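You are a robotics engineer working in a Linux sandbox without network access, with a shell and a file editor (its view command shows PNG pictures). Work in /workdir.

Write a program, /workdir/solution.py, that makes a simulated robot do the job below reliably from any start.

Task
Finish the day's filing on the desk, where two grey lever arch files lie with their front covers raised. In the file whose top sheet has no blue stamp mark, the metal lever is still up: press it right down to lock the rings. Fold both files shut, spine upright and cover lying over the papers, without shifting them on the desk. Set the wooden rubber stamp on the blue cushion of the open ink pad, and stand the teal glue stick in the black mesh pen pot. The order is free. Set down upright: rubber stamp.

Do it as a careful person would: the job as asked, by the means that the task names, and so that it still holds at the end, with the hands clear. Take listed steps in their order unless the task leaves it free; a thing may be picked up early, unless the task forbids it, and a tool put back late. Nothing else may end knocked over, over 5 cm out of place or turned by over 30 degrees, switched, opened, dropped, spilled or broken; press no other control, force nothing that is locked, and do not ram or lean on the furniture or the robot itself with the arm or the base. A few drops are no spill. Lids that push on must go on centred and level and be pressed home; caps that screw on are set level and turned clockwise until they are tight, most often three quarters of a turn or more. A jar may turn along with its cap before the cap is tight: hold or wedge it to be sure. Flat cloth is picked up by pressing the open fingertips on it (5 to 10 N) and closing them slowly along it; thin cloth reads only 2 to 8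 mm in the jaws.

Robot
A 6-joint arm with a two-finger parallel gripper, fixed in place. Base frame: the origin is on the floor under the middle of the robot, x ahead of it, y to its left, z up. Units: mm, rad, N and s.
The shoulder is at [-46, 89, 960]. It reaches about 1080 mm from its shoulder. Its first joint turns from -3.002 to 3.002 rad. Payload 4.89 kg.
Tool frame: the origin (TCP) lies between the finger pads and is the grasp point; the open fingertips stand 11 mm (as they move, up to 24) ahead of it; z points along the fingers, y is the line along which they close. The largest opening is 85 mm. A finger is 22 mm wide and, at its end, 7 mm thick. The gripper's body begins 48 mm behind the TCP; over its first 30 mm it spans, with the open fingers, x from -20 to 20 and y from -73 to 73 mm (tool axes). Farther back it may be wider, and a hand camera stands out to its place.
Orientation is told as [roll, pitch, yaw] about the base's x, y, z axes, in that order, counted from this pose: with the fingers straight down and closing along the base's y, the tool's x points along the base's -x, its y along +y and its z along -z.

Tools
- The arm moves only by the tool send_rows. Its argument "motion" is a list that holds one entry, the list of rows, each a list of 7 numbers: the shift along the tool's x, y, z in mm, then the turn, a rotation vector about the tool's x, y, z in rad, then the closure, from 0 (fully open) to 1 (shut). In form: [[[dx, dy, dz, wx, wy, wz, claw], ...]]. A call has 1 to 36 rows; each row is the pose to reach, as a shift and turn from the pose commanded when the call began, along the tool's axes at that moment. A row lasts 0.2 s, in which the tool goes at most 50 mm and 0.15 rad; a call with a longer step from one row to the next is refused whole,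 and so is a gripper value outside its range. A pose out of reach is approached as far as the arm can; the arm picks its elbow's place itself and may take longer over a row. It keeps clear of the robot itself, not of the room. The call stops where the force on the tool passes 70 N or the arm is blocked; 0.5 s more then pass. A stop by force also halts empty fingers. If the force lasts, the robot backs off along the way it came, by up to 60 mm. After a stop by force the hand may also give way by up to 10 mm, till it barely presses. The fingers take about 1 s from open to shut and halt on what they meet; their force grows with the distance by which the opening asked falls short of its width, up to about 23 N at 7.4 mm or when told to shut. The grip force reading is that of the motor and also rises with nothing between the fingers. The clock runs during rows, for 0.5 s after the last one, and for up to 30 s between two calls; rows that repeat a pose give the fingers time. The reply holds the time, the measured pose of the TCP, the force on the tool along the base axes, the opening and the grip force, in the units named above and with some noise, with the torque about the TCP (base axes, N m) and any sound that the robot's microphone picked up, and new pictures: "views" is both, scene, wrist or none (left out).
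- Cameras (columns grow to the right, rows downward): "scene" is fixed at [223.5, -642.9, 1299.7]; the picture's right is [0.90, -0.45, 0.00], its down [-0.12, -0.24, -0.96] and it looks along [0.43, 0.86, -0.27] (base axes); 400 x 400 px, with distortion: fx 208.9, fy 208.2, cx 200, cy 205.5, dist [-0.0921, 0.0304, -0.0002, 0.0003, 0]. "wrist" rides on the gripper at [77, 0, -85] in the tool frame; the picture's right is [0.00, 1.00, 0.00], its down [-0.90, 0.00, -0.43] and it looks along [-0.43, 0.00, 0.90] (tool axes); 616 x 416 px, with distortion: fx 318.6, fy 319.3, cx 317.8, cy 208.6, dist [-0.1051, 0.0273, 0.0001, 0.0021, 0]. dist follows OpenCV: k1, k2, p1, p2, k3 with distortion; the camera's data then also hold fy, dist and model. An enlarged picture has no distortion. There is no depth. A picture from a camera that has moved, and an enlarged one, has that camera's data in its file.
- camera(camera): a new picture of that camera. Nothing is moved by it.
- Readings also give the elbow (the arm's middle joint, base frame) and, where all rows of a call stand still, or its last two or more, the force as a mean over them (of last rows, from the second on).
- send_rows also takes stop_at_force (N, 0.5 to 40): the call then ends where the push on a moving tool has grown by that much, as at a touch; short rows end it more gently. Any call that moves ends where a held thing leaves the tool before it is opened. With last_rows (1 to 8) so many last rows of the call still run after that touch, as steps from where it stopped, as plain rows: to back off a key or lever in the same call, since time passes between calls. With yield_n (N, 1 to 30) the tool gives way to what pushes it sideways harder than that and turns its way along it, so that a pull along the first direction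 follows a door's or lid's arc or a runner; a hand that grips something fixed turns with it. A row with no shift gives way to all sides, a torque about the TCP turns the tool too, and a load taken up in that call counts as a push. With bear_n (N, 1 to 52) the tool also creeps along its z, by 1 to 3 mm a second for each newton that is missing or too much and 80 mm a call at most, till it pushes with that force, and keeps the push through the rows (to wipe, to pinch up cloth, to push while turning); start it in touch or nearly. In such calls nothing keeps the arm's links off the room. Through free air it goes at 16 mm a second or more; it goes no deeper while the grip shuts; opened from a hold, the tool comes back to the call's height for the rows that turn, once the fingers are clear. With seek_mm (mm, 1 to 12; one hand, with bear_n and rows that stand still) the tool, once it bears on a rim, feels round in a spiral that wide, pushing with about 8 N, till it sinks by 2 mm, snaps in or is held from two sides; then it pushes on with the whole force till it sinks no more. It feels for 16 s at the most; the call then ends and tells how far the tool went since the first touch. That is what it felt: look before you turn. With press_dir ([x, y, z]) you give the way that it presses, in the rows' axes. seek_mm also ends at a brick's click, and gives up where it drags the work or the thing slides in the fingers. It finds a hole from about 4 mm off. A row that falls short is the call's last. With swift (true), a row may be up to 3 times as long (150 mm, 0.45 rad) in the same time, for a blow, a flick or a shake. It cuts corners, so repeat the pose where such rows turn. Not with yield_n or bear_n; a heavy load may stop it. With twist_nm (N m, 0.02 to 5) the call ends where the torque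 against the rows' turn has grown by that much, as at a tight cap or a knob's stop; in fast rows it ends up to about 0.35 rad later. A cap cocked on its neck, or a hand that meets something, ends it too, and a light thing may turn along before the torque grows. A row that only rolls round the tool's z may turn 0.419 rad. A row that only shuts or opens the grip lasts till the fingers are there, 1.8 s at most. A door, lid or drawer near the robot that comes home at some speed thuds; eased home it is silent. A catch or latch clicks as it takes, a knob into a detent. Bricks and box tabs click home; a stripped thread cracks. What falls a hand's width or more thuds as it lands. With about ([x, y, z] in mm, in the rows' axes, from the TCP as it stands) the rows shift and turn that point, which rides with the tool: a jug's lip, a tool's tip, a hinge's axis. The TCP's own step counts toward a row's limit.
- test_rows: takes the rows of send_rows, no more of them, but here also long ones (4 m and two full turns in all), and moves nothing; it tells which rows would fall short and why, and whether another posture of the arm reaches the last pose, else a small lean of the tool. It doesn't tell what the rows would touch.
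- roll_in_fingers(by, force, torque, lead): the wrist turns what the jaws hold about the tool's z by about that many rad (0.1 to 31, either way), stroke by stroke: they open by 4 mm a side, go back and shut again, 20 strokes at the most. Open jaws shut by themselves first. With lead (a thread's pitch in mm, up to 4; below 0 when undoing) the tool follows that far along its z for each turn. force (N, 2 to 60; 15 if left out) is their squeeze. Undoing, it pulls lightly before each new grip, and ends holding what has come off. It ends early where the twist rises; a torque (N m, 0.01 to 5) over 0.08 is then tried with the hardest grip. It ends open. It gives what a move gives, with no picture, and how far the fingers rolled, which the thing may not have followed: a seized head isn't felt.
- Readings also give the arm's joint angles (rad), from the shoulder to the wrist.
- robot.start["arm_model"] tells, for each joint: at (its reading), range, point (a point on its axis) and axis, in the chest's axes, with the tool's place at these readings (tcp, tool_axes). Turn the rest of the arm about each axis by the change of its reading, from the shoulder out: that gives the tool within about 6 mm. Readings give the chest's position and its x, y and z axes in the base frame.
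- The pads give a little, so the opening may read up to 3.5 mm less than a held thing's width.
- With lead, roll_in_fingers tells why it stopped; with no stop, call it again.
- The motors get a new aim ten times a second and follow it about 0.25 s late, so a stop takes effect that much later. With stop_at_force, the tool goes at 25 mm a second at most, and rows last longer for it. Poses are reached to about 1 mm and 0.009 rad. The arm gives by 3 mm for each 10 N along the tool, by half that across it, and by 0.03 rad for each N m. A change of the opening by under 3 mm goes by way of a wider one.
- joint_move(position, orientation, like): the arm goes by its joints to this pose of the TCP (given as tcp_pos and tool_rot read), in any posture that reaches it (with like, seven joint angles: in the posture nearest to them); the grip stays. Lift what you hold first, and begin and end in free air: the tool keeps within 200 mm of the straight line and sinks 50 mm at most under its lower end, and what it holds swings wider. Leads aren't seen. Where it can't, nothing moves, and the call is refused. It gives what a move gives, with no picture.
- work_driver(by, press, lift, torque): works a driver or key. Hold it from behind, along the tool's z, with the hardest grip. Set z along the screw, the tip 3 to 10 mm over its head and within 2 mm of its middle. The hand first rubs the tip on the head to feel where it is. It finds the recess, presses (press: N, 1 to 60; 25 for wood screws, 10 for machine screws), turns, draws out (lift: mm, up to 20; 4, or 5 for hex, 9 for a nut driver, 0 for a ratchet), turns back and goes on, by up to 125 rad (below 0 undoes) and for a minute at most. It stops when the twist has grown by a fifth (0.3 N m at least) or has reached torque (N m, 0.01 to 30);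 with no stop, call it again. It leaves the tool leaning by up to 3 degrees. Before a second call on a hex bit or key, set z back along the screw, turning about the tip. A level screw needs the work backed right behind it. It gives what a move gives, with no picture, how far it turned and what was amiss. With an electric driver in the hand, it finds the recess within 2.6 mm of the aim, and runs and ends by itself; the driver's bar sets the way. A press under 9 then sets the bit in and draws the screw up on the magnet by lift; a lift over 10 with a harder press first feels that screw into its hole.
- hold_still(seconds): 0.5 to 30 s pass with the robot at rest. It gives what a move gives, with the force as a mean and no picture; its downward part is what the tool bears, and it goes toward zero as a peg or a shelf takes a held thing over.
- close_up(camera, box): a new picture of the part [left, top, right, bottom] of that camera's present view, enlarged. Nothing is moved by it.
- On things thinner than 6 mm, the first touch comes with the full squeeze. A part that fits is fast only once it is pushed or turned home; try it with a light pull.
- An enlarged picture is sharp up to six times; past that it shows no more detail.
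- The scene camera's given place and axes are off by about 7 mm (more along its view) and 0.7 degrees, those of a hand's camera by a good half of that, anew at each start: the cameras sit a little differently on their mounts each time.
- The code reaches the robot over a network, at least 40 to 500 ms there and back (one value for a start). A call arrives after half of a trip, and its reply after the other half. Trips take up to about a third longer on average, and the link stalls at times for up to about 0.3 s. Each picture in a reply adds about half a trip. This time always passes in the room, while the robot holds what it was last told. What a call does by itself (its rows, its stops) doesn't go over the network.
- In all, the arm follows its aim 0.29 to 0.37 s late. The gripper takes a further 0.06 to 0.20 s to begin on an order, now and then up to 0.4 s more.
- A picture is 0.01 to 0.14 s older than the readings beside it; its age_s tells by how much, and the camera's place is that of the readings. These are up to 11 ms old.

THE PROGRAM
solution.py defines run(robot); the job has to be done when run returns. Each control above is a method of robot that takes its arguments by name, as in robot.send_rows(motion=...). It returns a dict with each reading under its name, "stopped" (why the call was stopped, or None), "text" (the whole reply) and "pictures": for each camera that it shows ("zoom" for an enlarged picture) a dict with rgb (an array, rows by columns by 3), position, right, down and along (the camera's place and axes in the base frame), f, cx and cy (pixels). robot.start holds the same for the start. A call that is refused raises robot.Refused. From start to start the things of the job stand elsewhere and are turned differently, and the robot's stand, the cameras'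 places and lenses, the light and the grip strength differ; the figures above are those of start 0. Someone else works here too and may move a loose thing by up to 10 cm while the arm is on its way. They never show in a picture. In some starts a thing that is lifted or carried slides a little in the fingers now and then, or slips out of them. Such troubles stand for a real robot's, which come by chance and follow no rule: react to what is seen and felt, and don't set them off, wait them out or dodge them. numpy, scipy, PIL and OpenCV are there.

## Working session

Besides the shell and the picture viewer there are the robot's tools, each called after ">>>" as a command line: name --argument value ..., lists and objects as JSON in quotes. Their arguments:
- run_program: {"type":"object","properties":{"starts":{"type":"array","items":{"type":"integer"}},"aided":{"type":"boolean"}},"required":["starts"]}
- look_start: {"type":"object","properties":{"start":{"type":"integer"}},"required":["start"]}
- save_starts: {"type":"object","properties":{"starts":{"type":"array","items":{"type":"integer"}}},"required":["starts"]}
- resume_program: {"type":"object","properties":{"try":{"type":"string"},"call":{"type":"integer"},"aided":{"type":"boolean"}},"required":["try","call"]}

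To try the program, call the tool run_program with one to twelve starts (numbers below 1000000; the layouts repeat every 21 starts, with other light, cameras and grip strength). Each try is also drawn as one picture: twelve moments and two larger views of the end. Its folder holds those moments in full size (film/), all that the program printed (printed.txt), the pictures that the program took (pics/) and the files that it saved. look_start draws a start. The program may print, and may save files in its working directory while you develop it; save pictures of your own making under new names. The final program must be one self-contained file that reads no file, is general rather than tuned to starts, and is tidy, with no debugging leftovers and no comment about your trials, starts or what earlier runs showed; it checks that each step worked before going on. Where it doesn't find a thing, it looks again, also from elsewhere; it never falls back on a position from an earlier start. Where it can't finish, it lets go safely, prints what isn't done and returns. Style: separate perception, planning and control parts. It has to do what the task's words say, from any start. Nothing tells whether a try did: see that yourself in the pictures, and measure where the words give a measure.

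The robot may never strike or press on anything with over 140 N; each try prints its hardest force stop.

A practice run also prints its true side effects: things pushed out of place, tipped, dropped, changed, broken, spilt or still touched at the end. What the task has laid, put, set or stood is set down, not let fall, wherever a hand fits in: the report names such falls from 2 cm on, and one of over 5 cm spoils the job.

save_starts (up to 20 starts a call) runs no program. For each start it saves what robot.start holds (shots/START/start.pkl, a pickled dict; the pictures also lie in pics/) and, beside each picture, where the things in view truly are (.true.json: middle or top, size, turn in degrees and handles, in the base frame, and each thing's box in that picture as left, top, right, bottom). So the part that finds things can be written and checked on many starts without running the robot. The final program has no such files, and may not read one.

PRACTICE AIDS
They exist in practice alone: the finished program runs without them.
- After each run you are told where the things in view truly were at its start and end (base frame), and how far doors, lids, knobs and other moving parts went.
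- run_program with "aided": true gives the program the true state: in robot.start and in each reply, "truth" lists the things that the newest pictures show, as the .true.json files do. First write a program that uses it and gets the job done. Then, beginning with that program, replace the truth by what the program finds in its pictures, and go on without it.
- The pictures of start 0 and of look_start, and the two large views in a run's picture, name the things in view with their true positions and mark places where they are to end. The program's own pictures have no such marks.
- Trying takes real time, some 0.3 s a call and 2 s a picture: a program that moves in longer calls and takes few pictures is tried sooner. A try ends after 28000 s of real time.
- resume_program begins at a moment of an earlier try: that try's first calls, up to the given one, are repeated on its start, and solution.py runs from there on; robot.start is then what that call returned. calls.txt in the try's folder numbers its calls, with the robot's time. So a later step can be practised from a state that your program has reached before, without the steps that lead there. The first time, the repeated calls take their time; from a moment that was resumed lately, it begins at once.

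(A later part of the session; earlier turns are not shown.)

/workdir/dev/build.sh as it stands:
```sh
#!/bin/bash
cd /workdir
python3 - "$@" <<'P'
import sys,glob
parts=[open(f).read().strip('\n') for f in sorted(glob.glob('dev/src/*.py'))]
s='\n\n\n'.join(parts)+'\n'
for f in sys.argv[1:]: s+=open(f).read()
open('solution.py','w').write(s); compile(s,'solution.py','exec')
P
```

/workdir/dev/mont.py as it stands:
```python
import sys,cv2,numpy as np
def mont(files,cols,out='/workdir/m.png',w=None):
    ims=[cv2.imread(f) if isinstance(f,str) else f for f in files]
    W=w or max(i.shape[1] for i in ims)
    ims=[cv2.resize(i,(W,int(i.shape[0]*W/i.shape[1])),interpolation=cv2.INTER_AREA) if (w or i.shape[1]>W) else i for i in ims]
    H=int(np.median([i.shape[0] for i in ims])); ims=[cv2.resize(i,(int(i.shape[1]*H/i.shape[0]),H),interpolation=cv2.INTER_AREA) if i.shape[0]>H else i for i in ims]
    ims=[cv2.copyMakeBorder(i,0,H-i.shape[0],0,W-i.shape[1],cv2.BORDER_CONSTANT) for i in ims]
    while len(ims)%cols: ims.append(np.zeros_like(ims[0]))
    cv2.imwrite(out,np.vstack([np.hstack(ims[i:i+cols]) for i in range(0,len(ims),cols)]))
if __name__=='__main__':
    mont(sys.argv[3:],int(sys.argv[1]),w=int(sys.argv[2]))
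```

```bash
cd /workdir/dev; cat src/40_control.py src/50_task.py
```

```text
# ======================================================================================
# Control
# ======================================================================================

class Arm:
    """Moves the hand through poses in the base frame and keeps track of what it was told."""

    def __init__(self, robot):
        self.robot = robot
        self.kinematics = Kinematics(robot.start)
        self.read(robot.start)
        self.aim = self.tool
        self.asked_opening = FULL_OPENING

    def read(self, reply):
        axes = Rotation.from_euler("xyz", reply["tool_rot"]).as_matrix() @ FINGERS_DOWN
        self.tool = pose(reply["tcp_pos"], axes)
        self.opening = reply["opening"]
        self.force = np.array(reply.get("mean force", reply["force"]))
        self.angles = reply["joint angles"]

    def rows(self, poses):
        closure = 1.0 - self.asked_opening / FULL_OPENING
        back = inverse(self.aim)
        return [[[*map(float, (back @ tool)[:3, 3]), *map(float, turn_between(self.aim, tool)),
                  float(closure)] for tool in poses]]

    def can_follow(self, poses):
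        """Whether the robot itself finds these poses in reach and clear of its own body."""
        every = int(np.ceil(len(poses) / 30))
        try:
            reply = self.robot.test_rows(motion=self.rows(poses[every - 1:-1:every] + poses[-1:]))
        except self.robot.Refused:
            return False
        return "fall short" not in reply["text"]

    def follow(self, poses, step=45.0, **options):
        """Move through the poses; tells whether the touch asked for in `options` ended it."""
        steps = in_steps(self.aim, poses, step)
        while steps:
            count = 1
            while count < min(36, len(steps)) and gap(self.aim, steps[count])[1] < 1.8:
                count += 1
            part, steps = steps[:count], steps[count:]
            try:
                reply = self.robot.send_rows(motion=self.rows(part), **options)
            except self.robot.Refused as refusal:
                raise Trouble(str(refusal)) from refusal
            self.read(reply)
            if reply["stopped"]:
                return self.halted(reply["stopped"], part)
            self.aim = part[-1]
            if "bear_n" in options:
                self.aim = pose(self.tool[:3, 3] - 0.3 * self.force, self.aim[:3, :3])
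            distance, angle = gap(self.aim, self.tool)
            if distance > 12.0 or angle > 0.06:
                self.aim = self.tool
                self.settle(self.tool)
                raise Trouble("the arm fell short of its path")
        return False

    def halted(self, reason, poses):
        """Take up the pose at which a call was stopped; only a wanted touch is no trouble."""
        if "as much as was asked" in reason:
            nearest = min(poses, key=lambda tool: gap(tool, self.tool)[0])
            self.aim = pose(self.tool[:3, 3], nearest[:3, :3])
            return True
        self.aim = self.tool
        raise (Slipped if "left the tool" in reason else Trouble)(reason)

    def shift(self, shift, step=45.0, **options):
        return self.follow([shifted(self.aim, shift)], step, **options)

    def settle(self, tool):
        """Name a nearby pose outright, so that no error of the relative moves carries over."""
        angles = Rotation.from_matrix(tool[:3, :3] @ FINGERS_DOWN).as_euler("xyz")
        try:
            reply = self.robot.joint_move(position=tool[:3, 3].tolist(),
                                          orientation=angles.tolist(), like=list(self.angles))
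        except self.robot.Refused:
            self.aim = self.tool
            return
        self.read(reply)
        self.aim = tool
        if reply["stopped"]:
            self.halted(reply["stopped"], [tool])

    def travel(self, space, plans, step=45.0, tries=25):
        """Go to the first pose of the first plan that can be followed through; returns it."""
        for plan in itertools.islice(plans, tries):
            for route in itertools.islice(space.routes(self.aim, plan[0]), 0, 5, 2):
                if self.can_follow(route + plan[1:]):
                    self.follow(route, step)
                    self.settle(plan[0])
                    return plan
        raise Trouble("no clear way was found")

    def set_opening(self, opening):
        self.asked_opening = opening
        self.follow([self.aim])

    def rest(self, seconds=0.6):
        """Stand still for a moment; returns the mean force on the tool."""
        self.read(self.robot.hold_still(seconds=seconds))
        return self.force


# ======================================================================================
# The job
# ======================================================================================

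class Lookout:
    """Takes the camera where it is needed and keeps the scene up to date."""

    def __init__(self, arm):
        self.arm, self.optics = arm, Optics()
        self.scene = self.load = None

    @property
    def held(self):
        return self.load and self.load.kind

    def space(self, but=()):
        solids = scene_solids(self.scene, [*but, self.held])
        if self.load is None:
            return Space(self.arm.kinematics, solids, self.arm.asked_opening)
        return Space(self.arm.kinematics, solids, self.held.width, load_spheres(self.load))

    def picture(self):
        """A view from where the hand is; None until the desk has come into sight."""
        picture = self.arm.robot.camera(camera="wrist")["pictures"]["wrist"]
        if self.optics.wood is None:
            self.optics.wood = desk_tint(picture["rgb"])
        if self.optics.wood is not None:
            return View(picture, self.optics, self.arm.tool, self.arm.opening)
        return None

    def go_to_see(self, space, *viewpoint):
        """Go to a viewpoint; an empty hand is opened there, out of the camera's way."""
        self.arm.travel(space, space.admitted(view_plans(self.arm.kinematics, *viewpoint), 15.0))
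        if self.load is None and self.arm.asked_opening < FULL_OPENING:
            self.arm.set_opening(FULL_OPENING)

    def look(self, space, *viewpoint):
        self.go_to_see(space, *viewpoint)
        return self.picture()

    def stand_back(self):
        space = self.space()
        height = DESK_HEIGHT + TRAY_HEIGHT + LIFT
        self.arm.travel(space, [[space.raised(self.arm.aim, height)]])

    def look_over(self, space, direction):
        target = self.arm.kinematics.base * [1, 1, 0] + 720.0 * heading(direction)
        return self.look(space, target + DESK_HEIGHT * UP, direction, 0.52, 680.0)

    def look_at_file(self, space, file, slope=0.4, roll=0.0):
        return self.look(space, placed(file.frame, [0, -90, 40]),
                         bearing(file.frame[:3, 0]) + 0.3, slope, 500.0, roll)

    def survey(self):
        """Find the desk and both files; returns the file whose top sheet bears no blue mark."""
        kinematics = self.arm.kinematics
        everything = Box(np.eye(4), (-3000, -3000, 0), (3000, 3000, DESK_HEIGHT + COVER))
        space = Space(kinematics, [everything], FULL_OPENING)
        self.arm.follow([space.raised(self.arm.aim, DESK_HEIGHT + COVER + 130.0)])
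        facing = bearing(self.arm.tool[:3, 3] - kinematics.base)
        for direction in (facing, 0.0, 0.8, -0.8):
            views = [self.look_over(space, direction)]
            if views[0] is not None:
                break
        else:
            raise Trouble("the desk was not found")
        studied = []
        for swings in ((0.6, 0.1, -0.5), (-0.25, 0.35), (0.85, -0.7)):
            yaw = desk_direction(views)
            views += [self.look_over(space, yaw + swing) for swing in swings]
            yaw = desk_direction(views)
            space.solids = [everything, *room_solids(measure_desk(views, yaw))]
            for _ in range(2):
                for file in spot_files(views, yaw)[:3]:
                    if all(gap(file.frame, frame)[0] > 60.0 for frame in studied):
                        studied.append(file.frame)
                        views += [self.look_at_file(space, file),
                                  self.look_at_file(space, file, 0.6, -1.2)]
            self.optics.mount = np.eye(4)
            files, shares = fit_files(views, spot_files(views, yaw)[:3], calibrate=True)
            files = [file for file, share in zip(files, shares) if share > 0.65]
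            inks = [ink_area(views, file) for file in files]
            if len(files) == 2 and None not in inks and max(inks) > 2 * min(inks) + 60:
                self.scene = Scene(measure_desk(views, yaw), sorted(
                    files, key=lambda file: file.frame[:3, 3] @ heading(yaw + np.pi / 2)))
                return files[int(np.argmin(inks))]
        raise Trouble("two open files, one with a blue mark, were not found")

    def study(self, file):
        """Look where a file lies now and how far it is folded."""
        others = [other for other in self.scene.files if other is not file]
        views, frame = [], file.frame
        for slope, roll in ((0.4, 0.0), (0.6, -1.2), (0.25, 0.6)):
            views.append(self.look_at_file(self.space(), file, slope, roll))
            if len(views) > 1:
                spotted = spot_files(views, bearing(file.frame[:3, 0]))
                frame = min((one.frame for one in spotted if gap(one.frame, file.frame)[0] < 150),
                            key=lambda one: gap(one, file.frame)[0], default=frame)
            fits = [fit_files(views, [File(frame, *angles)], others)
                    for angles in ((0.0, COVER_STOP), (RING_REST, COVER_STOP), SHUT)]
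            (best,), (share,) = max(fits, key=lambda fit: fit[1][0]
                                    + 0.1 * (abs(fit[0][0].spine - file.spine) < 0.2))
            if share > 0.65:
                file.frame, file.spine, file.cover = best.frame, best.spine, best.cover
                return
        raise Trouble("a file was not found again")

    def confirm_file(self, file):
        """Make sure, from where the hand is, that a file has not been moved meanwhile."""
        (seen,), (share,) = fit_files([self.picture()], [file])
        if share < 0.4 or gap(seen.frame, file.frame)[0] > 7.0:
            raise Trouble("a file is not where it was seen")

    def watch(self):
        """Check all small things against a new picture; those that are gone are put in doubt."""
        view, things = self.picture(), self.scene.things
        if self.load is not None:
            self.load.update(view)
            things[self.held] = view.tool @ self.load.grip
        for kind in (STAMP, GLUE, PAD, POT):
            if (kind in things and kind is not self.held
                    and self.scene.confirm(kind, view) is False):
                self.scene.doubt(kind)
        return view

    def look_at(self, point, swing=0.0, distance=330.0):
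        direction = bearing(point - self.arm.kinematics.base) + swing
        self.go_to_see(self.space(), point + 40.0 * UP, direction, 0.3, distance)
        return self.watch()

    def find_things(self):
        """Look for every small thing that is missing or in doubt, from more and more places."""
        scene, views = self.scene, []
        for kind in list(scene.doubted):
            near = np.append(scene.things[kind][:2, 3], DESK_HEIGHT)
            pair = [self.look_at(near, swing, 400.0) for swing in (0.5, -0.5)]
            if not scene.find(kind, pair, near):
                del scene.things[kind]
            scene.doubted.remove(kind)
        middle = np.mean([placed(file.frame, [0, -BOARD / 2, 0]) for file in scene.files], axis=0)
        for ahead, aside, swing in ((60, -60, -0.3), (60, 60, 0.3), (280, 0, 0.0), (-60, 0, 0.0),
                                    (250, -350, 0.2), (250, 350, -0.2)):
            missing = [kind for kind in (PAD, POT, STAMP, GLUE)
                       if kind not in scene.things and kind not in scene.lost]
            if not missing:
                return
            views.append(self.look_at(middle + scene.desk.frame[:3, :2] @ [ahead, aside],
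                                      swing, 560.0))
            for kind in missing * (len(views) > 1):
                scene.find(kind, views[-3:])
        scene.lost += [kind for kind in (PAD, POT, STAMP, GLUE) if kind not in scene.things]

    def inspect(self, kind):
        """See a thing from close by; returns its pose."""
        for swing in (0.0, 0.5, -0.5):
            self.find_things()
            if kind not in self.scene.things:
                break
            self.look_at(self.scene.things[kind][:3, 3], swing)
            if not self.scene.doubted:
                break
        if kind not in self.scene.things or kind in self.scene.doubted:
            raise Trouble(f"the {kind.name} was not found")
        return self.scene.things[kind]


class FileWork:
    """Locks levers and folds covers."""

    def __init__(self, arm, lookout):
        self.arm, self.lookout = arm, lookout
        self.pressed = False
        self.folded = []

    def approach(self, file, plans, opening, near=()):
        """Go to the start of the first plan that keeps clear of all but the file itself."""
        self.arm.set_opening(opening)
        around = self.lookout.space(but=[file])
        around.solids += near
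        return self.arm.travel(self.lookout.space(), around.admitted(plans, 8.0))

    def lock_lever(self, file):
        """Sweep the lever down, and again till the fingers no longer feel it on its arc."""
        self.lookout.study(file)
        for _ in range(3):
            plan = self.approach(file, lever_plans(self.arm.kinematics, file.frame), 0.0,
                                 board_solids(file)[2:])
            self.lookout.confirm_file(file)
            idle = self.arm.rest()
            if self.arm.follow(plan[1:2], 5.0, stop_at_force=3.0):
                raise Trouble("the fingers met something behind the lever")
            self.arm.follow(plan[2:-4], 5.0)
            felt = np.linalg.norm(self.arm.rest() - idle) > 1.0
            if felt:
                self.arm.follow(plan[-4:], 5.0)
            self.arm.follow([shifted(self.arm.aim, 20.0 * UP),
                             shifted(self.arm.aim, 20.0 * UP - 90.0 * self.arm.aim[:3, 2])], 15.0)
            if not felt and self.pressed:
                return
            if not felt:
                raise Trouble("the lever was not felt")
            self.pressed = True
        raise Trouble("the lever springs back")

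    def fold(self, file):
        """Shut a file: lower the cover, draw the spine upright, press the eyelets over the rings."""
        self.lookout.study(file)
        if file in self.folded and file.spine > SHUT[0] - 0.1:
            return
        if file.raised:
            self.lower_cover(file)
        for force in (11.0, 11.0, 12.0, 14.0, 16.0):
            height = self.press_cover(file, force)
            if height <= SHUT_HEIGHT + 7:
                file.spine, file.cover = SHUT
                self.folded.append(file)
                return
            if height >= ON_RINGS:
                self.draw_spine_up(file)
        raise Trouble("the cover does not stay down")

    def lower_cover(self, file):
        """Take the cover's edge between the parted fingers and ease it down on to the rings."""
        plan = self.approach(file, fork_plans(self.arm.kinematics, file.frame), FORK_OPENING)
        self.lookout.confirm_file(file)
        away = plan[-1][:3, 3] - plan[-2][:3, 3]
        try:
            if self.arm.follow(plan[1:2], 4.0, stop_at_force=1.5):
                raise Trouble("the fingers met the cover's edge")
            self.arm.follow(plan[2:-1], 6.0)
            file.spine, file.cover = RING_REST, COVER_STOP
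        finally:
            self.arm.shift(away, 10.0)
        self.arm.shift(LIFT * UP - 0.3 * away, 20.0)

    def draw_spine_up(self, file):
        """Bear on the cover beside its fold and draw it over the rings."""
        points = [(0, 14, SPINE + 30), (0, 14, ON_RINGS), (0, -10, SPINE)]
        plan = self.approach(file, press_plans(self.arm.kinematics, file.frame, points), 0.0)
        if self.arm.follow(plan[1:2], 3.0, stop_at_force=2.0):
            self.arm.shift(-24.0 * file.frame[:3, 1], 2.0, bear_n=8.0,
                           press_dir=(-UP @ self.arm.aim[:3, :3]).tolist())
        self.arm.shift(40.0 * UP, 15.0)

    def press_cover(self, file, force):
        """Feel the cover's height, pressing it down first if its eyelets have met the rings."""
        low = SHUT_HEIGHT - 8
        points = [(0, -130, SPINE + 25), (0, -130, low), (0, -137, low)]
        plan = self.approach(file, press_plans(self.arm.kinematics, file.frame, points), 0.0)

        def feel():
            self.arm.follow(plan[1:2], 3.0, stop_at_force=2.0)
            return low + self.arm.tool[2, 3] - plan[1][2, 3]

        height = feel()
        if SHUT_HEIGHT + 4 < height < ON_RINGS:
            self.arm.follow(plan[2:], 2.0, stop_at_force=force)
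            self.arm.follow([shifted(plan[1], (height + 8 - low) * UP)], 10.0)
            height = feel()
        self.arm.follow(plan[:1], 15.0)
        return height


class Tidying:
    """Picks small things up and sets them down."""

    def __init__(self, arm, lookout):
        self.arm, self.lookout = arm, lookout

    def put_away(self, kind):
        """Bring a thing to its place, by way of a free spot on the desk if need be."""
        lookout, scene = self.lookout, self.lookout.scene
        for _ in range(5):
            if lookout.load is None:
                lookout.inspect(HOMES[kind])
                lookout.inspect(kind)
                if HOMES[kind] in scene.things and scene.is_home(kind):
                    return
                self.pick_up(kind)
            self.carry(kind)
        raise Trouble(f"the {kind.name} does not stay in its place")

    def plans(self, kind, planner, home=True):
        """The plans that `planner` makes for the most wanted goals that it can serve."""
        kinematics, scene = self.arm.kinematics, self.lookout.scene
        options = []
        if home and HOMES[kind] in scene.things:
            options = planner(home_goals(kinematics, scene, kind))
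        if not options:
            upright, flat = parking_goals(kinematics, scene, kind, scene.things[kind][:3, 3])
            options = planner(upright) or planner(flat)
        return [plan for _, plan in options]

    def pick_up(self, kind):
        lookout, scene = self.lookout, self.lookout.scene
        planner, planned = GraspPlanner(self.arm.kinematics, scene, kind), scene.things[kind]
        plans = self.plans(kind, lambda goals: planner.pickings(planned, goals))
        self.arm.set_opening(opening_for(kind))
        plan = self.arm.travel(lookout.space(), plans)
        for stage in range(2):
            lookout.watch()
            if scene.doubted:
                raise Trouble("something has been moved")
            offset = placed(scene.things[kind], kind.hold * UP) - placed(planned, kind.hold * UP)
            path = [shifted(tool, offset) for tool in plan[stage:]]
            if self.arm.follow(path, 5.0, stop_at_force=2.5):
                scene.doubt(kind)
                raise Trouble(f"the fingers met something at the {kind.name}")
        self.arm.set_opening(0.0)
        if not kind.width - 6.0 < self.arm.opening < kind.width + 3.0:
            self.arm.set_opening(opening_for(kind))
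            scene.doubt(kind)
            raise Trouble(f"the {kind.name} is not between the fingers")
        lookout.load = Load(kind, inverse(self.arm.tool) @ scene.things[kind])
        lookout.watch()
        self.arm.shift(HOVER * UP, 6.0)

    def carry(self, kind, home=True):
        """Take the held thing over its goal, correct for what a look shows, and set it down."""
        arm, lookout = self.arm, self.lookout
        for looks in range(6):
            lookout.find_things()
            planner = GraspPlanner(arm.kinematics, lookout.scene, kind)
            plans = self.plans(
                kind, lambda goals: planner.placings(arm.angles[6], lookout.load.grip, goals), home)
            arrived = [plan for plan in plans if np.less(gap(plan[0], arm.aim), (6, 0.06)).all()]
            if looks and arrived:
                return self.set_down(kind, *arrived[0])
            arm.travel(lookout.space(), plans, 25.0)
            lookout.watch()
        raise Trouble(f"the {kind.name} could not be brought over its place")

    def set_down(self, kind, above, tool):
        lookout = self.lookout
        self.arm.follow([above], 5.0)
        if self.arm.follow([shifted(tool, 13.0 * UP)], 5.0, stop_at_force=2.5):
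            self.arm.follow([above], 15.0)
            raise Trouble(f"the {kind.name} met something on its way down")
        if not self.arm.follow([shifted(tool, -8.0 * UP)], 1.5, stop_at_force=2.0):
            self.arm.follow([above], 15.0)
            raise Trouble(f"the {kind.name} found nothing to stand on")
        lookout.scene.things[kind] = tool @ lookout.load.grip
        lookout.load = None
        self.arm.set_opening(kind.width + RELEASE)
        self.arm.shift(LIFT * UP, 10.0)
        self.arm.set_opening(FULL_OPENING)


class Clerk:
    """Takes the steps in turn, each with a few attempts, and notes what stays undone."""

    def __init__(self, robot):
        self.arm = Arm(robot)
        self.lookout = Lookout(self.arm)
        self.files = FileWork(self.arm, self.lookout)
        self.tidying = Tidying(self.arm, self.lookout)
        self.undone = []

    def attempt(self, wording, tries, step, *arguments):
        """Try a step till it works; tells whether it did. It ends with the hand empty."""
        for _ in range(tries):
            try:
                step(*arguments)
                return True
            except Trouble as trouble:
                reason = trouble
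                self.recover(trouble)
        self.undone.append(f"{wording} ({reason})")
        for _ in range(3):
            if self.lookout.load is not None:
                try:
                    self.tidying.carry(self.lookout.held, home=False)
                except Trouble as trouble:
                    self.recover(trouble)
        return False

    def recover(self, trouble):
        """Take note if the held thing is gone; an empty hand backs off upward and opens."""
        lookout, load = self.lookout, self.lookout.load
        if load and (isinstance(trouble, Slipped) or self.arm.opening < load.kind.width - 6):
            lookout.load = None
            lookout.scene.things[load.kind] = self.arm.tool @ load.grip
            lookout.scene.doubt(load.kind)
        if lookout.load is None:
            with contextlib.suppress(Trouble):
                space = Space(self.arm.kinematics, [], FULL_OPENING)
                self.arm.follow([space.raised(self.arm.aim, self.arm.aim[2, 3] + LIFT)], 15.0)
                self.arm.set_opening(FULL_OPENING)

    def work(self):
        """Do the job, and go over it once more: a step that finds its work done only looks."""
        try:
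            unmarked = self.lookout.survey()
        except Trouble as trouble:
            self.undone.append(f"the whole job ({trouble})")
            return
        locked = self.attempt("pressing the lever down", 3, self.files.lock_lever, unmarked)
        if not locked:
            self.undone.append("folding the file whose lever is up")
        steps = [(f"folding the {side} file", 3, self.files.fold, file)
                 for file, side in zip(self.lookout.scene.files, ("right", "left"))
                 if locked or file is not unmarked]
        steps += [(f"putting the {kind.name} to the {home.name}", 8, self.tidying.put_away, kind)
                  for kind, home in HOMES.items()]
        for _ in range(2):
            steps = [step for step in steps if self.attempt(*step)]
        with contextlib.suppress(Trouble):
            self.lookout.stand_back()


def run(robot):
    clerk = Clerk(robot)
    clerk.work()
    for line in clerk.undone:
        print("Not done:", line)
```

```bash
cd /workdir/dev; cat dbg.py inject.py load.py t4.py t12.py
```

```text
# ---- development tracing
import functools, pickle, time as _time
np.set_printoptions(precision=2, suppress=True, linewidth=200)
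_S=dict(calls=0,t=0,pic=0,truth={},log=[],depth=0)
def _p(*a): print(f"[{_S['calls']} {_S['t']:.0f}s]"+' '*_S['depth'],*a)
class _Robot:
    def __init__(s,r): s._r=r; s.start=r.start; s.Refused=r.Refused
    def __getattr__(s,n):
        f=getattr(s._r,n)
        def g(**k):
            _S['calls']+=1
            try: r=f(**k)
            except s.Refused as e: _p('REFUSED',n,e); raise
            _S['t']=r.get('t',_S['t'])
            for t in r.get('truth',[]): _S['truth'][t['name']+('_top' if 'top' in t else '')]=t
            if r.get('stopped'): _p(' stop:',r['stopped'][:60],np.round(r['tcp_pos'],1),r['force'])
            for l in r.get('text','').split('\n'):
                if l.startswith('heard'): _p(' ',l)
            if n=='camera': _S['last']=r['pictures']['wrist']
            return r
        return g
def _name(a):
    return a.name if isinstance(a,Kind) else f'file{np.round(a.frame[:2,3],1)}' if isinstance(a,File) else ''
def _trace(cls,*names):
    for n in names:
        def wrap(f,n=n):
            def g(self,*a,**k):
                _p(n,*map(_name,a)); _S['depth']+=1
                try: return f(self,*a,**k)
                except Trouble as e: _p('TROUBLE',n,e); raise
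                finally: _S['depth']-=1
            return g
        setattr(cls,n,wrap(getattr(cls,n)))
_trace(FileWork,'lock_lever','fold','lower_cover','draw_spine_up','press_cover'); _trace(Tidying,'put_away','pick_up','carry','set_down'); _trace(Lookout,'survey','inspect')
def _fs(F): return f"{np.round(F[:3,3],1)} y{np.degrees(bearing(F[:3,0])):.0f} t{np.degrees(np.arccos(min(1,F[2,2]))):.0f}"
def _tr(kind):
    t=_S['truth'].get(kind.name+('_top' if kind is PAD else ''))
    return f"true {t.get('centre',t.get('top'))} y{t['yaw']} t{t.get('tilt')}" if t else ''
_ff=fit_files
def fit_files(views,files,others=(),calibrate=False):
    r=_ff(views,files,others,calibrate)
    if calibrate or max(r[1],default=0)>0.3: _p(' fit',len(views),*[f"{np.round(f.frame[:3,3],1)} {np.degrees([bearing(f.frame[:3,0]),f.spine,f.cover]).round(1)}" for f in r[0]],r[1],*((views[0].optics.mount[:3,3],) if calibrate else ()))
    return r
_cf=Scene.confirm
def _confirm(self,kind,view):
    old=self.things[kind]; r=_cf(self,kind,view)
    if r is not None:
        a,seen,whole=overlap(kind,self.things[kind],self.cleared(kind,[view])[0])
        _p(f" {kind.name[:4]} {r} q{a/max(seen,1):.2f} s{seen/max(whole,1):.1f} d{gap(old,self.things[kind])[0]:.1f}",_fs(self.things[kind]),_tr(kind))
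    return r
Scene.confirm=_confirm
_se=search
def search(kind,views,places):
    r=_se(kind,views,places); _p(f" search {kind.name} q{r.quality:.2f} s{r.shown:.1f}",_fs(r.frame),_tr(kind)); return r
_fh=fit_in_hand
def fit_in_hand(kind,view,grip):
    r=_fh(kind,view,grip); g=inverse(view.tool)@r.frame
    _p(f" in hand q{r.quality:.2f} s{r.shown:.1f} hold{placed(g,kind.hold*UP)} turn{np.degrees(turn_between(grip,g))} centre{placed(r.frame,[0,0,39 if kind is STAMP else 48.5])}",_fs(r.frame),_tr(kind)); return r
_pi=Lookout.picture
def _picture(self):
    v=_pi(self)
    _S['log'].append(dict(call=_S['calls'],pic={**_S['last'],'rgb':cv2.imencode('.jpg',_S['last']['rgb'],[cv2.IMWRITE_JPEG_QUALITY,98,cv2.IMWRITE_JPEG_SAMPLING_FACTOR,cv2.IMWRITE_JPEG_SAMPLING_FACTOR_444])[1]},tool=self.arm.tool.copy(),opening=self.arm.opening,truth=dict(_S['truth']),things={k.name:f for k,f in (self.scene.things if self.scene else {}).items()},held=self.held and self.held.name,grip=self.load and self.load.grip,mount=self.optics.mount,wood=self.optics.wood))
    return v
Lookout.picture=_picture
_pc=FileWork.press_cover
def _press(self,*a): h=_pc(self,*a); _p(' height',round(h,1)); return h
FileWork.press_cover=_press
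_lu=Load.update
def _upd(self,v):
    g=self.grip; _lu(self,v); _p(' grip','SLID' if g is not self.grip else 'kept','centre',placed(v.tool@self.grip,[0,0,39 if self.kind is STAMP else 48.5]),_fs(v.tool@self.grip))
Load.update=_upd
_re=Arm.rest
def _rest(self,*a): f=_re(self,*a); _p(' rest',f); return f
Arm.rest=_rest
_so=Arm.set_opening
def _setop(self,o):
    _so(self,o)
    if o==0 and self.opening>3: _p(' opening',self.opening,'tilt',np.degrees(np.arccos(min(1,-self.tool[2,2]))).round())
Arm.set_opening=_setop
_run=run
def run(robot):
    out=print; lines=[]
    globals()['print']=lambda *a: lines.append(' '.join(map(str,a)))
    try: _run(_Robot(robot))
    finally:
        globals()['print']=out
        open('trace.txt','w').write('\n'.join(lines)+'\n'); pickle.dump(_S['log'],open('log.pkl','wb'))
        for l in lines:
            if 'TROUBLE' in l or 'Not done' in l or 'REFUSED' in l: out(l[:150])


# ---- development fault injection
_MODE=dict(move=True,drop=True)
_rng=np.random.default_rng(); _done=set()
def _once(k):
    if k in _done: return False
    _done.add(k); return True
def _mislead(scene,kind):
    for _ in range(50):
        d=_rng.uniform(30,100)*heading(_rng.uniform(0,6.28)); F=shifted(scene.things[kind],d)
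        P=placed(F,kind.points); sol=scene_solids(scene,but=[kind])[1:]
        if min(s.distance(P).min() for s in sol)>10 and placed(inverse(scene.desk.frame),P)[:,0].min()>scene.desk.low[0]:
            scene.things[kind]=F; _p('INJECT move',kind.name,d); return
_pu=Tidying.pick_up
def _pick(self,kind):
    if _MODE['move'] and _once(('m',kind)): _mislead(self.lookout.scene,kind)
    return _pu(self,kind)
Tidying.pick_up=_pick
_ca=Tidying.carry
def _carry(self,kind,home=True):
    sc,arm=self.lookout.scene,self.arm
    if _MODE['drop'] and _once(('d',kind)):
        sp=self.lookout.space(); to=sc.things[HOMES[kind]][:3,3]-arm.aim[:3,3]; to[2]=0
        for _ in range(50):
            g=shifted(arm.aim,to*_rng.uniform(0,.7)+_rng.uniform(0,80)*UP); g=pose(g[:3,3],g[:3,:3]@turn([0,_rng.uniform(-.5,.5),0]))
            if sp.clearance([g])>10: break
        arm.travel(sp,[[g]],25.0); _p('INJECT drop',kind.name,(g@self.lookout.load.grip)[:3,3])
        arm.asked_opening=kind.width+20
        with contextlib.suppress(Trouble): arm.shift(10*UP)
        arm.set_opening(0.0); raise Slipped('injected')
    if _MODE['move'] and _once(('h',kind)): _mislead(sc,HOMES[kind])
    return _ca(self,kind,home)
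Tidying.carry=_carry
import pickle,numpy as np,cv2,sys,glob
sys.path.insert(0,'/workdir/dev')
from mont import mont
def load(s,run='014'):
    return pickle.load(open(f'/workdir/runs/{run}_start{s}/log.pkl','rb'))
def bgr(e): return np.ascontiguousarray(e['pic']['rgb'][:,:,::-1])
def src(*names):
    g={}
    for n in names: exec(compile(open(f'/workdir/dev/src/{n}').read(),n,'exec'),sys.modules['__main__'].__dict__)
def draw(im,v,kind,F,c=(0,0,255),z=1,o=(0,0)):
    M=sys.modules['__main__']
    for g in kind.pieces.values():
        for p in g: cv2.polylines(im,[np.round(((cv2.convexHull(v.project(M.placed(F,p)).astype(np.float32))-o+.5)*z-.5)*16).astype(np.int32)],True,c,1,cv2.LINE_AA,4)
def view(e,mount=None):
    M=sys.modules['__main__']
    return M.View(e['pic'],M.Optics(e['wood'],e['mount'] if mount is None else mount),e['tool'],e['opening'])
def trueframe(e,kind):
    M=sys.modules['__main__']
    t=e['truth'].get(kind.name+('_top' if kind is M.PAD else ''))
    if not t: return None
    c=np.array(t.get('centre',t.get('top')),float); c[2]-={'rubber stamp':39,'glue stick':48.5,'ink pad':14,'pen pot':49}[kind.name]
    return M.level_pose(*c,np.radians(t['yaw']))
def runlog(r):
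    L=pickle.load(open(glob.glob(f'/workdir/runs/{r}*/log.pkl')[0],'rb'))
    for e in L:
        if e['pic']['rgb'].ndim<3: e['pic']['rgb']=cv2.imdecode(e['pic']['rgb'],1)
    return L
import sys,time,json; sys.path.insert(0,'/workdir/dev')
from load import *
if 'Kinematics' not in sys.modules['__main__'].__dict__: src('10_head.py','20_perception.py','30_planning.py')
np.set_printoptions(precision=2,suppress=True,linewidth=200)
def truth_scene(s):
    t={}
    for f in glob.glob(f'/workdir/shots/{s}/pics/*.true.json'):
        d=json.load(open(f)); d=d if isinstance(d,list) else d.get('things',d)
        for x in d: t[x['name']+('_top' if 'top' in x else '')]=x
    return t
if __name__=='__main__':
  for s in range(20):
    st=pickle.load(open(f'/workdir/shots/{s}/start.pkl','rb')); K=Kinematics(st); t=truth_scene(s)
    try:
        an=bearing(t['bill file spine']['axis']); D=level_pose(0,0,750,an)
        files=[File(pose(t[n+' file spine']['pivot'],turn(an*UP))) for n in ('voucher','bill')]
        u,v,_=placed(inverse(D),files[0].frame[:3,3]); vb=placed(inverse(D),files[1].frame[:3,3])[1]
        sc=Scene(Desk(D,np.array([u-155,v-400]),np.array([u+680,v+800]),[(np.array([u+310,v+440]),np.array([u+690,v+800]))]),files)
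        for k,n in ((PAD,'ink pad_top'),(POT,'pen pot'),(STAMP,'rubber stamp'),(GLUE,'glue stick')):
            c=t[n].get('centre',t[n].get('top')); sc.things[k]=level_pose(c[0],c[1],750,np.radians(t[n]['yaw']))
    except KeyError as e: print(s,'missing',e); continue
    out=f'{s}'
    for i,f in enumerate(files):
        sp=lambda o:Space(K,scene_solids(sc,but=[f]),o)
        if i==0:
            L=list(Space(K,scene_solids(sc,but=[f])+board_solids(f)[2:],0).admitted(lever_plans(K,f.frame),8)); out+=f' lever {len(L)} z{L[0][0][:3,2]@D[:3,:3]}' if L else ' NOLEVER'
        L=list(sp(40).admitted(fork_plans(K,f.frame),8)); out+=f' fork {len(L)}'
        L=list(sp(0).admitted(press_plans(K,f.frame,[(0,14,120),(0,14,60),(0,-130,40)]),5)); out+=f' press {len(L)}'
        f.spine,f.cover=1.62,1.745
    for k in (STAMP,GLUE):
        t0=time.time(); G=GraspPlanner(K,sc,k); goals=home_goals(K,sc,k); P=[x[1][1] for x in G.pickings(sc.things[k],goals)]
        if not P: out+=f' NO {k.name}'; continue
        c,(A,E)=G.placings(K.joints(P[0])[6],inverse(P[0])@sc.things[k],goals)[0]
        out+=f' | {k.name[:4]} n{len(P)} tilt {np.arccos(-P[0][2,2]):.2f} cam{P[0][2,0]:.1f} q7 {K.joints(P[0])[6]:.1f}>{K.joints(E)[6]:.1f} q4 {K.joints(P[0])[3]:.2f}>{K.joints(A)[3]:.2f} room {G.picking[0].clearance(P[:1]):.0f}>{G.placing[0].clearance([E]):.1f} {time.time()-t0:.1f}s'
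        sc.things[k]=E@inverse(P[0])@sc.things[k]
    print(out[out.index('|'):] if '|' in out else out,s)
import pickle,glob,sys,numpy as np
for d in sorted(sum([glob.glob(f'/workdir/runs/{a}*') for a in sys.argv[1:]],[])):
    try: L=pickle.load(open(d+'/log.pkl','rb'))
    except Exception: continue
    out=''
    for n in ('rubber stamp','glue stick','ink pad_top','pen pot'):
        prev=None
        for e in L:
            t=e['truth'].get(n)
            if e['held']==n: break
            if not t: continue
            c=np.array(t.get('centre',t.get('top')))
            if prev is not None and np.linalg.norm(c-prev)>2.5: out+=f' {n} moved {c-prev} by call {e["call"]};'
            prev=c
    tr=open(d+'/trace.txt').read()
    print(d[14:],out,'SLID',tr.count('SLID'),'False',tr.count('False'),'thud',tr.count('thud'),'search',tr.count('search'),'heights',[l.split()[-1] for l in tr.split('\n') if 'height' in l])
```

```bash
cd /workdir; dev/build.sh; grep -c INJECT solution.py; for s in 53 56 57 58; do echo "=== $s"; grep -nE "INJECT|TROUBLE put_away|Not done|search|opening" runs/019_start$s/trace.txt | cut -c1-170 | head -48; done
```

```text
0
=== 53
45:[138 274s]    search ink pad q0.98 s1.0 [ 591.6 -611.6  750. ] y147 t0 true [590.0, -613.0, 764.0] y-32.0 tNone
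46:[138 274s]    search pen pot q0.81 s1.4 [ 778.4 -691.2  750. ] y0 t0 true [778.0, -693.0, 799.0] y78.0 t0
47:[138 274s]    search rubber stamp q0.75 s1.1 [ 548.1 -448.5  750. ] y12 t0 true [547.0, -449.0, 789.0] y13.0 t0
48:[138 274s]    search glue stick q0.88 s1.0 [ 708.4 -508.3  750. ] y0 t0 true [707.0, -509.0, 798.0] y-123.0 t0
58:[146 283s]  INJECT move rubber stamp [42.76 60.38  0.  ]
63:[151 290s]  TROUBLE put_away something has been moved
74:[161 304s]    search rubber stamp q0.86 s1.3 [ 548.8 -447.5  750. ] y-168 t0 true [547.0, -449.0, 789.0] y13.0 t0
87:[178 328s]    opening 30.7 tilt 0.0
90:[183 334s]  INJECT drop rubber stamp [ 567.45 -502.18  824.99]
91:[185 337s]  TROUBLE put_away injected
102:[195 351s]    search rubber stamp q0.81 s1.2 [ 521.5 -485.8  750. ] y31 t0 true [520.0, -487.0, 789.0] y32.0 t0
117:[212 374s]    opening 31.0 tilt 0.0
120:[214 377s]  INJECT move ink pad [40.04  1.31  0.  ]
135:[226 395s]    search ink pad q0.99 s1.0 [ 591.7 -612.2  750. ] y146 t0 true [590.0, -613.0, 764.0] y-33.0 tNone
160:[252 431s]  INJECT move glue stick [39.68 -2.32  0.  ]
165:[258 446s]  TROUBLE put_away something has been moved
176:[275 469s]    search glue stick q0.91 s1.0 [ 709.  -508.1  750. ] y0 t0 true [707.0, -509.0, 798.0] y-123.0 t0
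188:[293 501s]    opening 24.8 tilt 37.0
192:[298 508s]  INJECT drop glue stick [ 713.78 -574.43  838.43]
193:[300 511s]  TROUBLE put_away injected
204:[317 534s]    search glue stick q0.99 s1.0 [ 581.  -543.3  762.2] y55 t90 true [667.0, -601.0, 771.0] y-137.0 t80
213:[326 546s]  TROUBLE put_away no clear way was found
224:[337 561s]  TROUBLE put_away no clear way was found
235:[348 575s]  TROUBLE put_away no clear way was found
246:[359 590s]  TROUBLE put_away no clear way was found
257:[370 604s]  TROUBLE put_away no clear way was found
268:[381 619s]  TROUBLE put_away no clear way was found
288:Not done: putting the glue stick to the pen pot (no clear way was found)
=== 56
47:[141 262s]    search ink pad q0.98 s1.0 [915.2  51.4 750. ] y104 t0 true [916.0, 51.0, 764.0] y-76.0 tNone
48:[141 262s]    search pen pot q0.84 s1.3 [986.1 220.1 750. ] y0 t0 true [987.0, 221.0, 799.0] y171.0 t0
49:[141 262s]    search rubber stamp q0.94 s1.1 [686.5  57.7 750. ] y142 t0 true [687.0, 57.0, 789.0] y143.0 t0
50:[141 262s]    search glue stick q0.83 s1.0 [692.2 236.1 750. ] y0 t0 true [692.0, 235.0, 798.0] y124.0 t0
58:[149 270s]  INJECT move rubber stamp [ 91.62 -38.71   0.  ]
63:[154 276s]  TROUBLE put_away something has been moved
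74:[164 288s]    search rubber stamp q0.89 s1.2 [687.5  57.5 750. ] y142 t0 true [687.0, 57.0, 789.0] y143.0 t0
85:[181 309s]    opening 30.8 tilt 0.0
88:[186 315s]  INJECT drop rubber stamp [788.34  58.07 819.94]
89:[188 318s]  TROUBLE put_away injected
100:[198 330s]    search rubber stamp q0.86 s1.9 [836.8  42.3 780.2] y117 t91 true [877.0, 62.0, 774.0] y118.0 t74
114:[215 350s]    opening 31.3 tilt 1.0
118:[217 352s]  INJECT move ink pad [ 47.99 -15.84   0.  ]
138:[247 385s]    search ink pad q0.99 s1.0 [917.5  51.8 750. ] y104 t0 true [917.0, 51.0, 764.0] y-75.0 tNone
151:[262 403s]  TROUBLE put_away something has been moved
162:[272 415s]    search rubber stamp q0.93 s2.0 [743.7 -62.  766.2] y104 t91 true [784.0, -52.0, 766.0] y105.0 t89
173:[281 425s]  TROUBLE put_away no clear way was found
186:[292 438s]  TROUBLE put_away no clear way was found
199:[303 450s]  TROUBLE put_away no clear way was found
212:[314 463s]  TROUBLE put_away no clear way was found
225:[325 475s]  TROUBLE put_away no clear way was found
235:[335 487s]  INJECT move glue stick [ 13.82 -68.95   0.  ]
241:[341 500s]  TROUBLE put_away something has been moved
252:[352 521s]    search glue stick q0.89 s1.0 [692.9 235.5 750. ] y0 t0 true [692.0, 235.0, 798.0] y124.0 t0
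267:[370 550s]    opening 24.5 tilt 29.0
271:[375 556s]  INJECT drop glue stick [712.41 199.4  852.65]
273:[377 559s]  TROUBLE put_away injected
284:[394 579s]    search glue stick q0.96 s1.0 [721.9 207.5 762.2] y-44 t90 true [687.0, 172.0, 763.0] y136.0 t90
298:[411 601s]    opening 24.6 tilt 37.0
302:[413 603s]  INJECT move pen pot [73.68 64.3   0.  ]
315:[436 632s]    search pen pot q0.91 s1.3 [987.8 221.6 750. ] y0 t0 true [987.0, 221.0, 799.0] y171.0 t0
323:[444 649s]  TROUBLE put_away the glue stick met something on its way down
333:[455 669s]    search glue stick q0.89 s1.0 [981.7 212.7 754. ] y0 t0 true [981.0, 212.0, 802.0] y-81.0 t0
358:Not done: putting the rubber stamp to the ink pad (no clear way was found)
=== 57
45:[138 258s]    search ink pad q0.93 s1.0 [ 711.9 -723.6  750. ] y16 t0 true [713.0, -725.0, 764.0] y16.0 tNone
46:[138 258s]    search pen pot q0.93 s1.2 [ 578.6 -589.3  750. ] y0 t0 true [579.0, -590.0, 799.0] y-62.0 t0
47:[138 258s]    search rubber stamp q0.94 s1.1 [ 467.9 -515.5  750. ] y75 t0 true [468.0, -516.0, 789.0] y77.0 t0
48:[138 258s]    search glue stick q0.86 s1.0 [ 553.  -438.7  750. ] y0 t0 true [552.0, -439.0, 798.0] y-111.0 t0
55:[146 268s]  INJECT move rubber stamp [ 25.17 -66.91   0.  ]
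62:[151 277s]  TROUBLE put_away something has been moved
73:[162 295s]    search rubber stamp q0.92 s1.1 [ 468.3 -515.6  750. ] y77 t0 true [468.0, -516.0, 789.0] y77.0 t0
86:[179 320s]    opening 30.8 tilt 29.0
90:[184 325s]  INJECT drop rubber stamp [ 494.74 -543.13  846.86]
92:[186 329s]  TROUBLE put_away injected
103:[197 347s]    search rubber stamp q0.45 s1.9 [ 467.2 -532.6  786.5] y-14 t111 true [431.0, -525.0, 766.0] y72.0 t89
117:[215 376s]    opening 30.8 tilt 58.0
121:[217 378s]  INJECT move ink pad [-46.46  12.65   0.  ]
124:[226 378s]  TROUBLE put_away no clear way was found
128:[235 378s]  TROUBLE put_away no clear way was found
132:[244 378s]  TROUBLE put_away no clear way was found
136:[253 378s]  TROUBLE put_away no clear way was found
140:[262 378s]  TROUBLE put_away no clear way was found
144:[271 378s]  TROUBLE put_away no clear way was found
156:[284 414s]   search ink pad q-1.00 s0.4 [ 794.  -873.8  750. ] y131 t0 true [713.0, -725.0, 764.0] y16.0 tNone
164:[292 423s]   search ink pad q0.91 s0.8 [ 712.2 -723.8  750. ] y15 t0 true [713.0, -725.0, 764.0] y16.0 tNone
184:[314 456s]    search rubber stamp q0.91 s1.3 [ 472.4 -626.7  750. ] y59 t0 true [472.0, -627.0, 789.0] y-120.0 t0
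194:[322 465s]  INJECT move glue stick [ 59.06 -43.54   0.  ]
201:[327 472s]  TROUBLE put_away something has been moved
212:[337 484s]    search glue stick q0.91 s1.0 [ 552.8 -438.9  750. ] y0 t0 true [552.0, -439.0, 798.0] y-111.0 t0
228:[354 505s]    opening 24.2 tilt 0.0
231:[359 511s]  INJECT drop glue stick [ 560.96 -468.27  847.29]
233:[361 514s]  TROUBLE put_away injected
243:[371 527s]    search glue stick q0.64 s1.0 [ 573.8 -480.3  762.2] y42 t90 true [603.0, -514.0, 763.0] y-138.0 t90
255:[380 537s]  TROUBLE put_away no clear way was found
269:[391 549s]  TROUBLE put_away no clear way was found
283:[402 561s]  TROUBLE put_away no clear way was found
297:[413 574s]  TROUBLE put_away no clear way was found
311:[424 586s]  TROUBLE put_away no clear way was found
325:[435 599s]  TROUBLE put_away no clear way was found
334:Not done: putting the rubber stamp to the ink pad (no clear way was found)
335:Not done: putting the glue stick to the pen pot (no clear way was found)
=== 58
45:[138 253s]    search ink pad q0.97 s1.0 [725.4 -20.  750. ] y3 t0 true [726.0, -20.0, 764.0] y3.0 tNone
46:[138 253s]    search pen pot q0.77 s1.3 [902.5 -31.4 750. ] y0 t0 true [903.0, -31.0, 799.0] y-109.0 t0
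47:[138 253s]    search rubber stamp q0.84 s1.1 [617.3  55.6 750. ] y18 t0 true [617.0, 56.0, 789.0] y20.0 t0
48:[138 253s]    search glue stick q0.93 s1.0 [551.1 -67.7 750. ] y0 t0 true [551.0, -67.0, 798.0] y-53.0 t0
57:[146 261s]  INJECT move rubber stamp [46.74 53.49  0.  ]
62:[151 267s]  TROUBLE put_away something has been moved
72:[161 279s]    search rubber stamp q0.94 s1.2 [617.3  56.2 750. ] y20 t0 true [617.0, 56.0, 789.0] y20.0 t0
86:[178 299s]    opening 29.8 tilt 0.0
89:[183 304s]  INJECT drop rubber stamp [665.94  19.84 779.68]
90:[185 308s]  TROUBLE put_away injected
101:[195 320s]    search rubber stamp q0.46 s2.2 [645.   41.  766.2] y-148 t91 true [620.0, 81.0, 766.0] y35.0 t89
117:[213 345s]    opening 30.9 tilt 46.0
121:[215 348s]  INJECT move ink pad [-57.59 -44.03   0.  ]
124:[224 348s]  TROUBLE put_away no clear way was found
128:[233 348s]  TROUBLE put_away no clear way was found
132:[242 348s]  TROUBLE put_away no clear way was found
136:[251 348s]  TROUBLE put_away no clear way was found
140:[260 348s]  TROUBLE put_away no clear way was found
144:[269 348s]  TROUBLE put_away no clear way was found
173:[302 402s]    search ink pad q0.98 s1.0 [725.6 -20.5 750. ] y2 t0 true [726.0, -21.0, 764.0] y2.0 tNone
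178:[306 407s]  INJECT move glue stick [39.03 30.64  0.  ]
183:[311 414s]  TROUBLE put_away something has been moved
194:[321 426s]    search glue stick q0.90 s1.0 [551.5 -66.8 750. ] y0 t0 true [551.0, -67.0, 798.0] y-53.0 t0
206:[338 448s]    opening 24.4 tilt 0.0
209:[343 454s]  INJECT drop glue stick [670.93 -55.94 835.11]
210:[345 457s]  TROUBLE put_away injected
221:[355 470s]    search glue stick q0.94 s1.0 [667.9 -59.3 762.2] y-44 t90 true [634.0, -94.0, 763.0] y-44.0 t90
233:[373 497s]    opening 24.7 tilt 0.0
236:[375 499s]  INJECT move pen pot [  1.83 -92.67   0.  ]
255:[402 534s]    search pen pot q0.89 s1.3 [903.7 -31.3 750. ] y0 t0 true [903.0, -31.0, 799.0] y-109.0 t0
269:[419 557s]    opening 24.6 tilt 44.0
304:Not done: putting the rubber stamp to the ink pad (no clear way was found)
```

```bash
cd /workdir; ls runs/015_start6; grep -nE "stop|heard|TROUBLE|pick_up|carry|search|opening|set_down" runs/015_start6/trace.txt 2>/dev/null | cut -c1-200 | tail -50 || true; tail -30 runs/015_start6/printed.txt | cut -c1-200
```

```text
calls.txt
film.png
printed.txt
solution.py
trace.txt
115:[243 341s]  pick_up glue stick
123:[252 352s]    opening 25.3 tilt 12.0
127:[254 354s]  carry glue stick
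132:[258 357s]   set_down glue stick  
133:[261 366s]     stop: stopped in row 11: the force on the tool changed by as much  [ 427.3 -569.8  853.7] [0.4, 0.1, -0.5]
140:[272 378s]  pick_up glue stick
148:[281 390s]    opening 24.5 tilt 12.0
152:[283 392s]  carry glue stick
157:[287 395s]   set_down glue stick  
158:[290 404s]     stop: stopped in row 12: the force on the tool changed by as much  [ 426.2 -569.1  853.5] [0.6, -0.4, 0.6]
165:[301 416s]  pick_up glue stick
173:[310 428s]    opening 24.9 tilt 12.0
177:[312 429s]  carry glue stick
178:[315 433s]    stop: the held thing left the tool; the commanded pose is now the  [ 426.7 -568.3  966.1] [0.0, -0.1, 0.1]
179:[315 433s]   TROUBLE carry the held thing left the tool; the commanded pose is now the measured one
180:[315 433s]  TROUBLE put_away the held thing left the tool; the commanded pose is now the measured one
191:[325 444s]    search glue stick q0.45 s1.0 [ 441.6 -571.6  762.2] y71 t90 true [483.0, -586.0, 763.0] y71.0 t90
197:[333 451s]  pick_up glue stick
202:[342 462s]    opening 24.7 tilt 0.0
205:[344 464s]  carry glue stick
209:[348 467s]   set_down glue stick  
210:[350 472s]     stop: stopped in row 13: the held thing left the tool; the command [ 456.  -599.1  849.7] [-0.2, -0.5, 0.3]
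211:[350 472s]      heard: thud
212:[350 472s]    TROUBLE set_down stopped in row 13: the held thing left the tool; the commanded pose is now the measured one
213:[350 472s]   TROUBLE carry stopped in row 13: the held thing left the tool; the commanded pose is now the measured one
214:[350 472s]  TROUBLE put_away stopped in row 13: the held thing left the tool; the commanded pose is now the measured one
225:[360 483s]    search glue stick q0.42 s1.0 [ 403.1 -545.9  762.2] y47 t90 true [434.0, -575.0, 763.0] y48.0 t90
231:[368 491s]  pick_up glue stick
233:[374 504s]   TROUBLE pick_up something has been moved
234:[374 504s]  TROUBLE put_away something has been moved
245:[389 522s]    search glue stick q0.44 s1.0 [ 401.  -544.5  762.2] y48 t90 true [434.0, -575.0, 763.0] y48.0 t90
251:[397 531s]  pick_up glue stick
253:[403 544s]   TROUBLE pick_up something has been moved
254:[403 544s]  TROUBLE put_away something has been moved
265:[418 562s]    search glue stick q0.43 s1.0 [ 400.3 -544.5  762.2] y48 t90 true [434.0, -575.0, 763.0] y48.0 t90
271:[426 571s]  pick_up glue stick
273:[432 584s]   TROUBLE pick_up something has been moved
274:[432 584s]  TROUBLE put_away something has been moved
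285:[447 603s]    search glue stick q0.43 s1.0 [ 402.2 -545.3  762.2] y48 t90 true [434.0, -575.0, 763.0] y48.0 t90
291:[455 611s]  pick_up glue stick
293:[461 624s]   TROUBLE pick_up something has been moved
294:[461 624s]  TROUBLE put_away something has been moved
305:[476 642s]    search glue stick q0.44 s1.0 [ 402.7 -546.   762.2] y48 t90 true [434.0, -575.0, 763.0] y48.0 t90
311:[484 651s]  pick_up glue stick
313:[490 663s]   TROUBLE pick_up something has been moved
314:[490 663s]  TROUBLE put_away something has been moved
325:[505 682s]    search glue stick q0.43 s1.0 [ 402.9 -545.9  762.2] y48 t90 true [434.0, -575.0, 763.0] y48.0 t90
331:[513 690s]  pick_up glue stick
333:[519 703s]   TROUBLE pick_up something has been moved
334:[519 703s]  TROUBLE put_away something has been moved
[98 117s]   TROUBLE draw_spine_up no clear way was found
[98 117s]  TROUBLE fold no clear way was found
[315 433s]   TROUBLE carry the held thing left the tool; the commanded pose is now the measured one
[315 433s]  TROUBLE put_away the held thing left the tool; the commanded pose is now the measured one
[350 472s]    TROUBLE set_down stopped in row 13: the held thing left the tool; the commanded pose is now the measured one
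[350 472s]   TROUBLE carry stopped in row 13: the held thing left the tool; the commanded pose is now the measured one
[350 472s]  TROUBLE put_away stopped in row 13: the held thing left the tool; the commanded pose is now the measured one
[374 504s]   TROUBLE pick_up something has been moved
[374 504s]  TROUBLE put_away something has been moved
[403 544s]   TROUBLE pick_up something has been moved
[403 544s]  TROUBLE put_away something has been moved
[432 584s]   TROUBLE pick_up something has been moved
[432 584s]  TROUBLE put_away something has been moved
[461 624s]   TROUBLE pick_up something has been moved
[461 624s]  TROUBLE put_away something has been moved
[490 663s]   TROUBLE pick_up something has been moved
[490 663s]  TROUBLE put_away something has been moved
[519 703s]   TROUBLE pick_up something has been moved
[519 703s]  TROUBLE put_away something has been moved
Not done: putting the glue stick to the pen pot (something has been moved)
```

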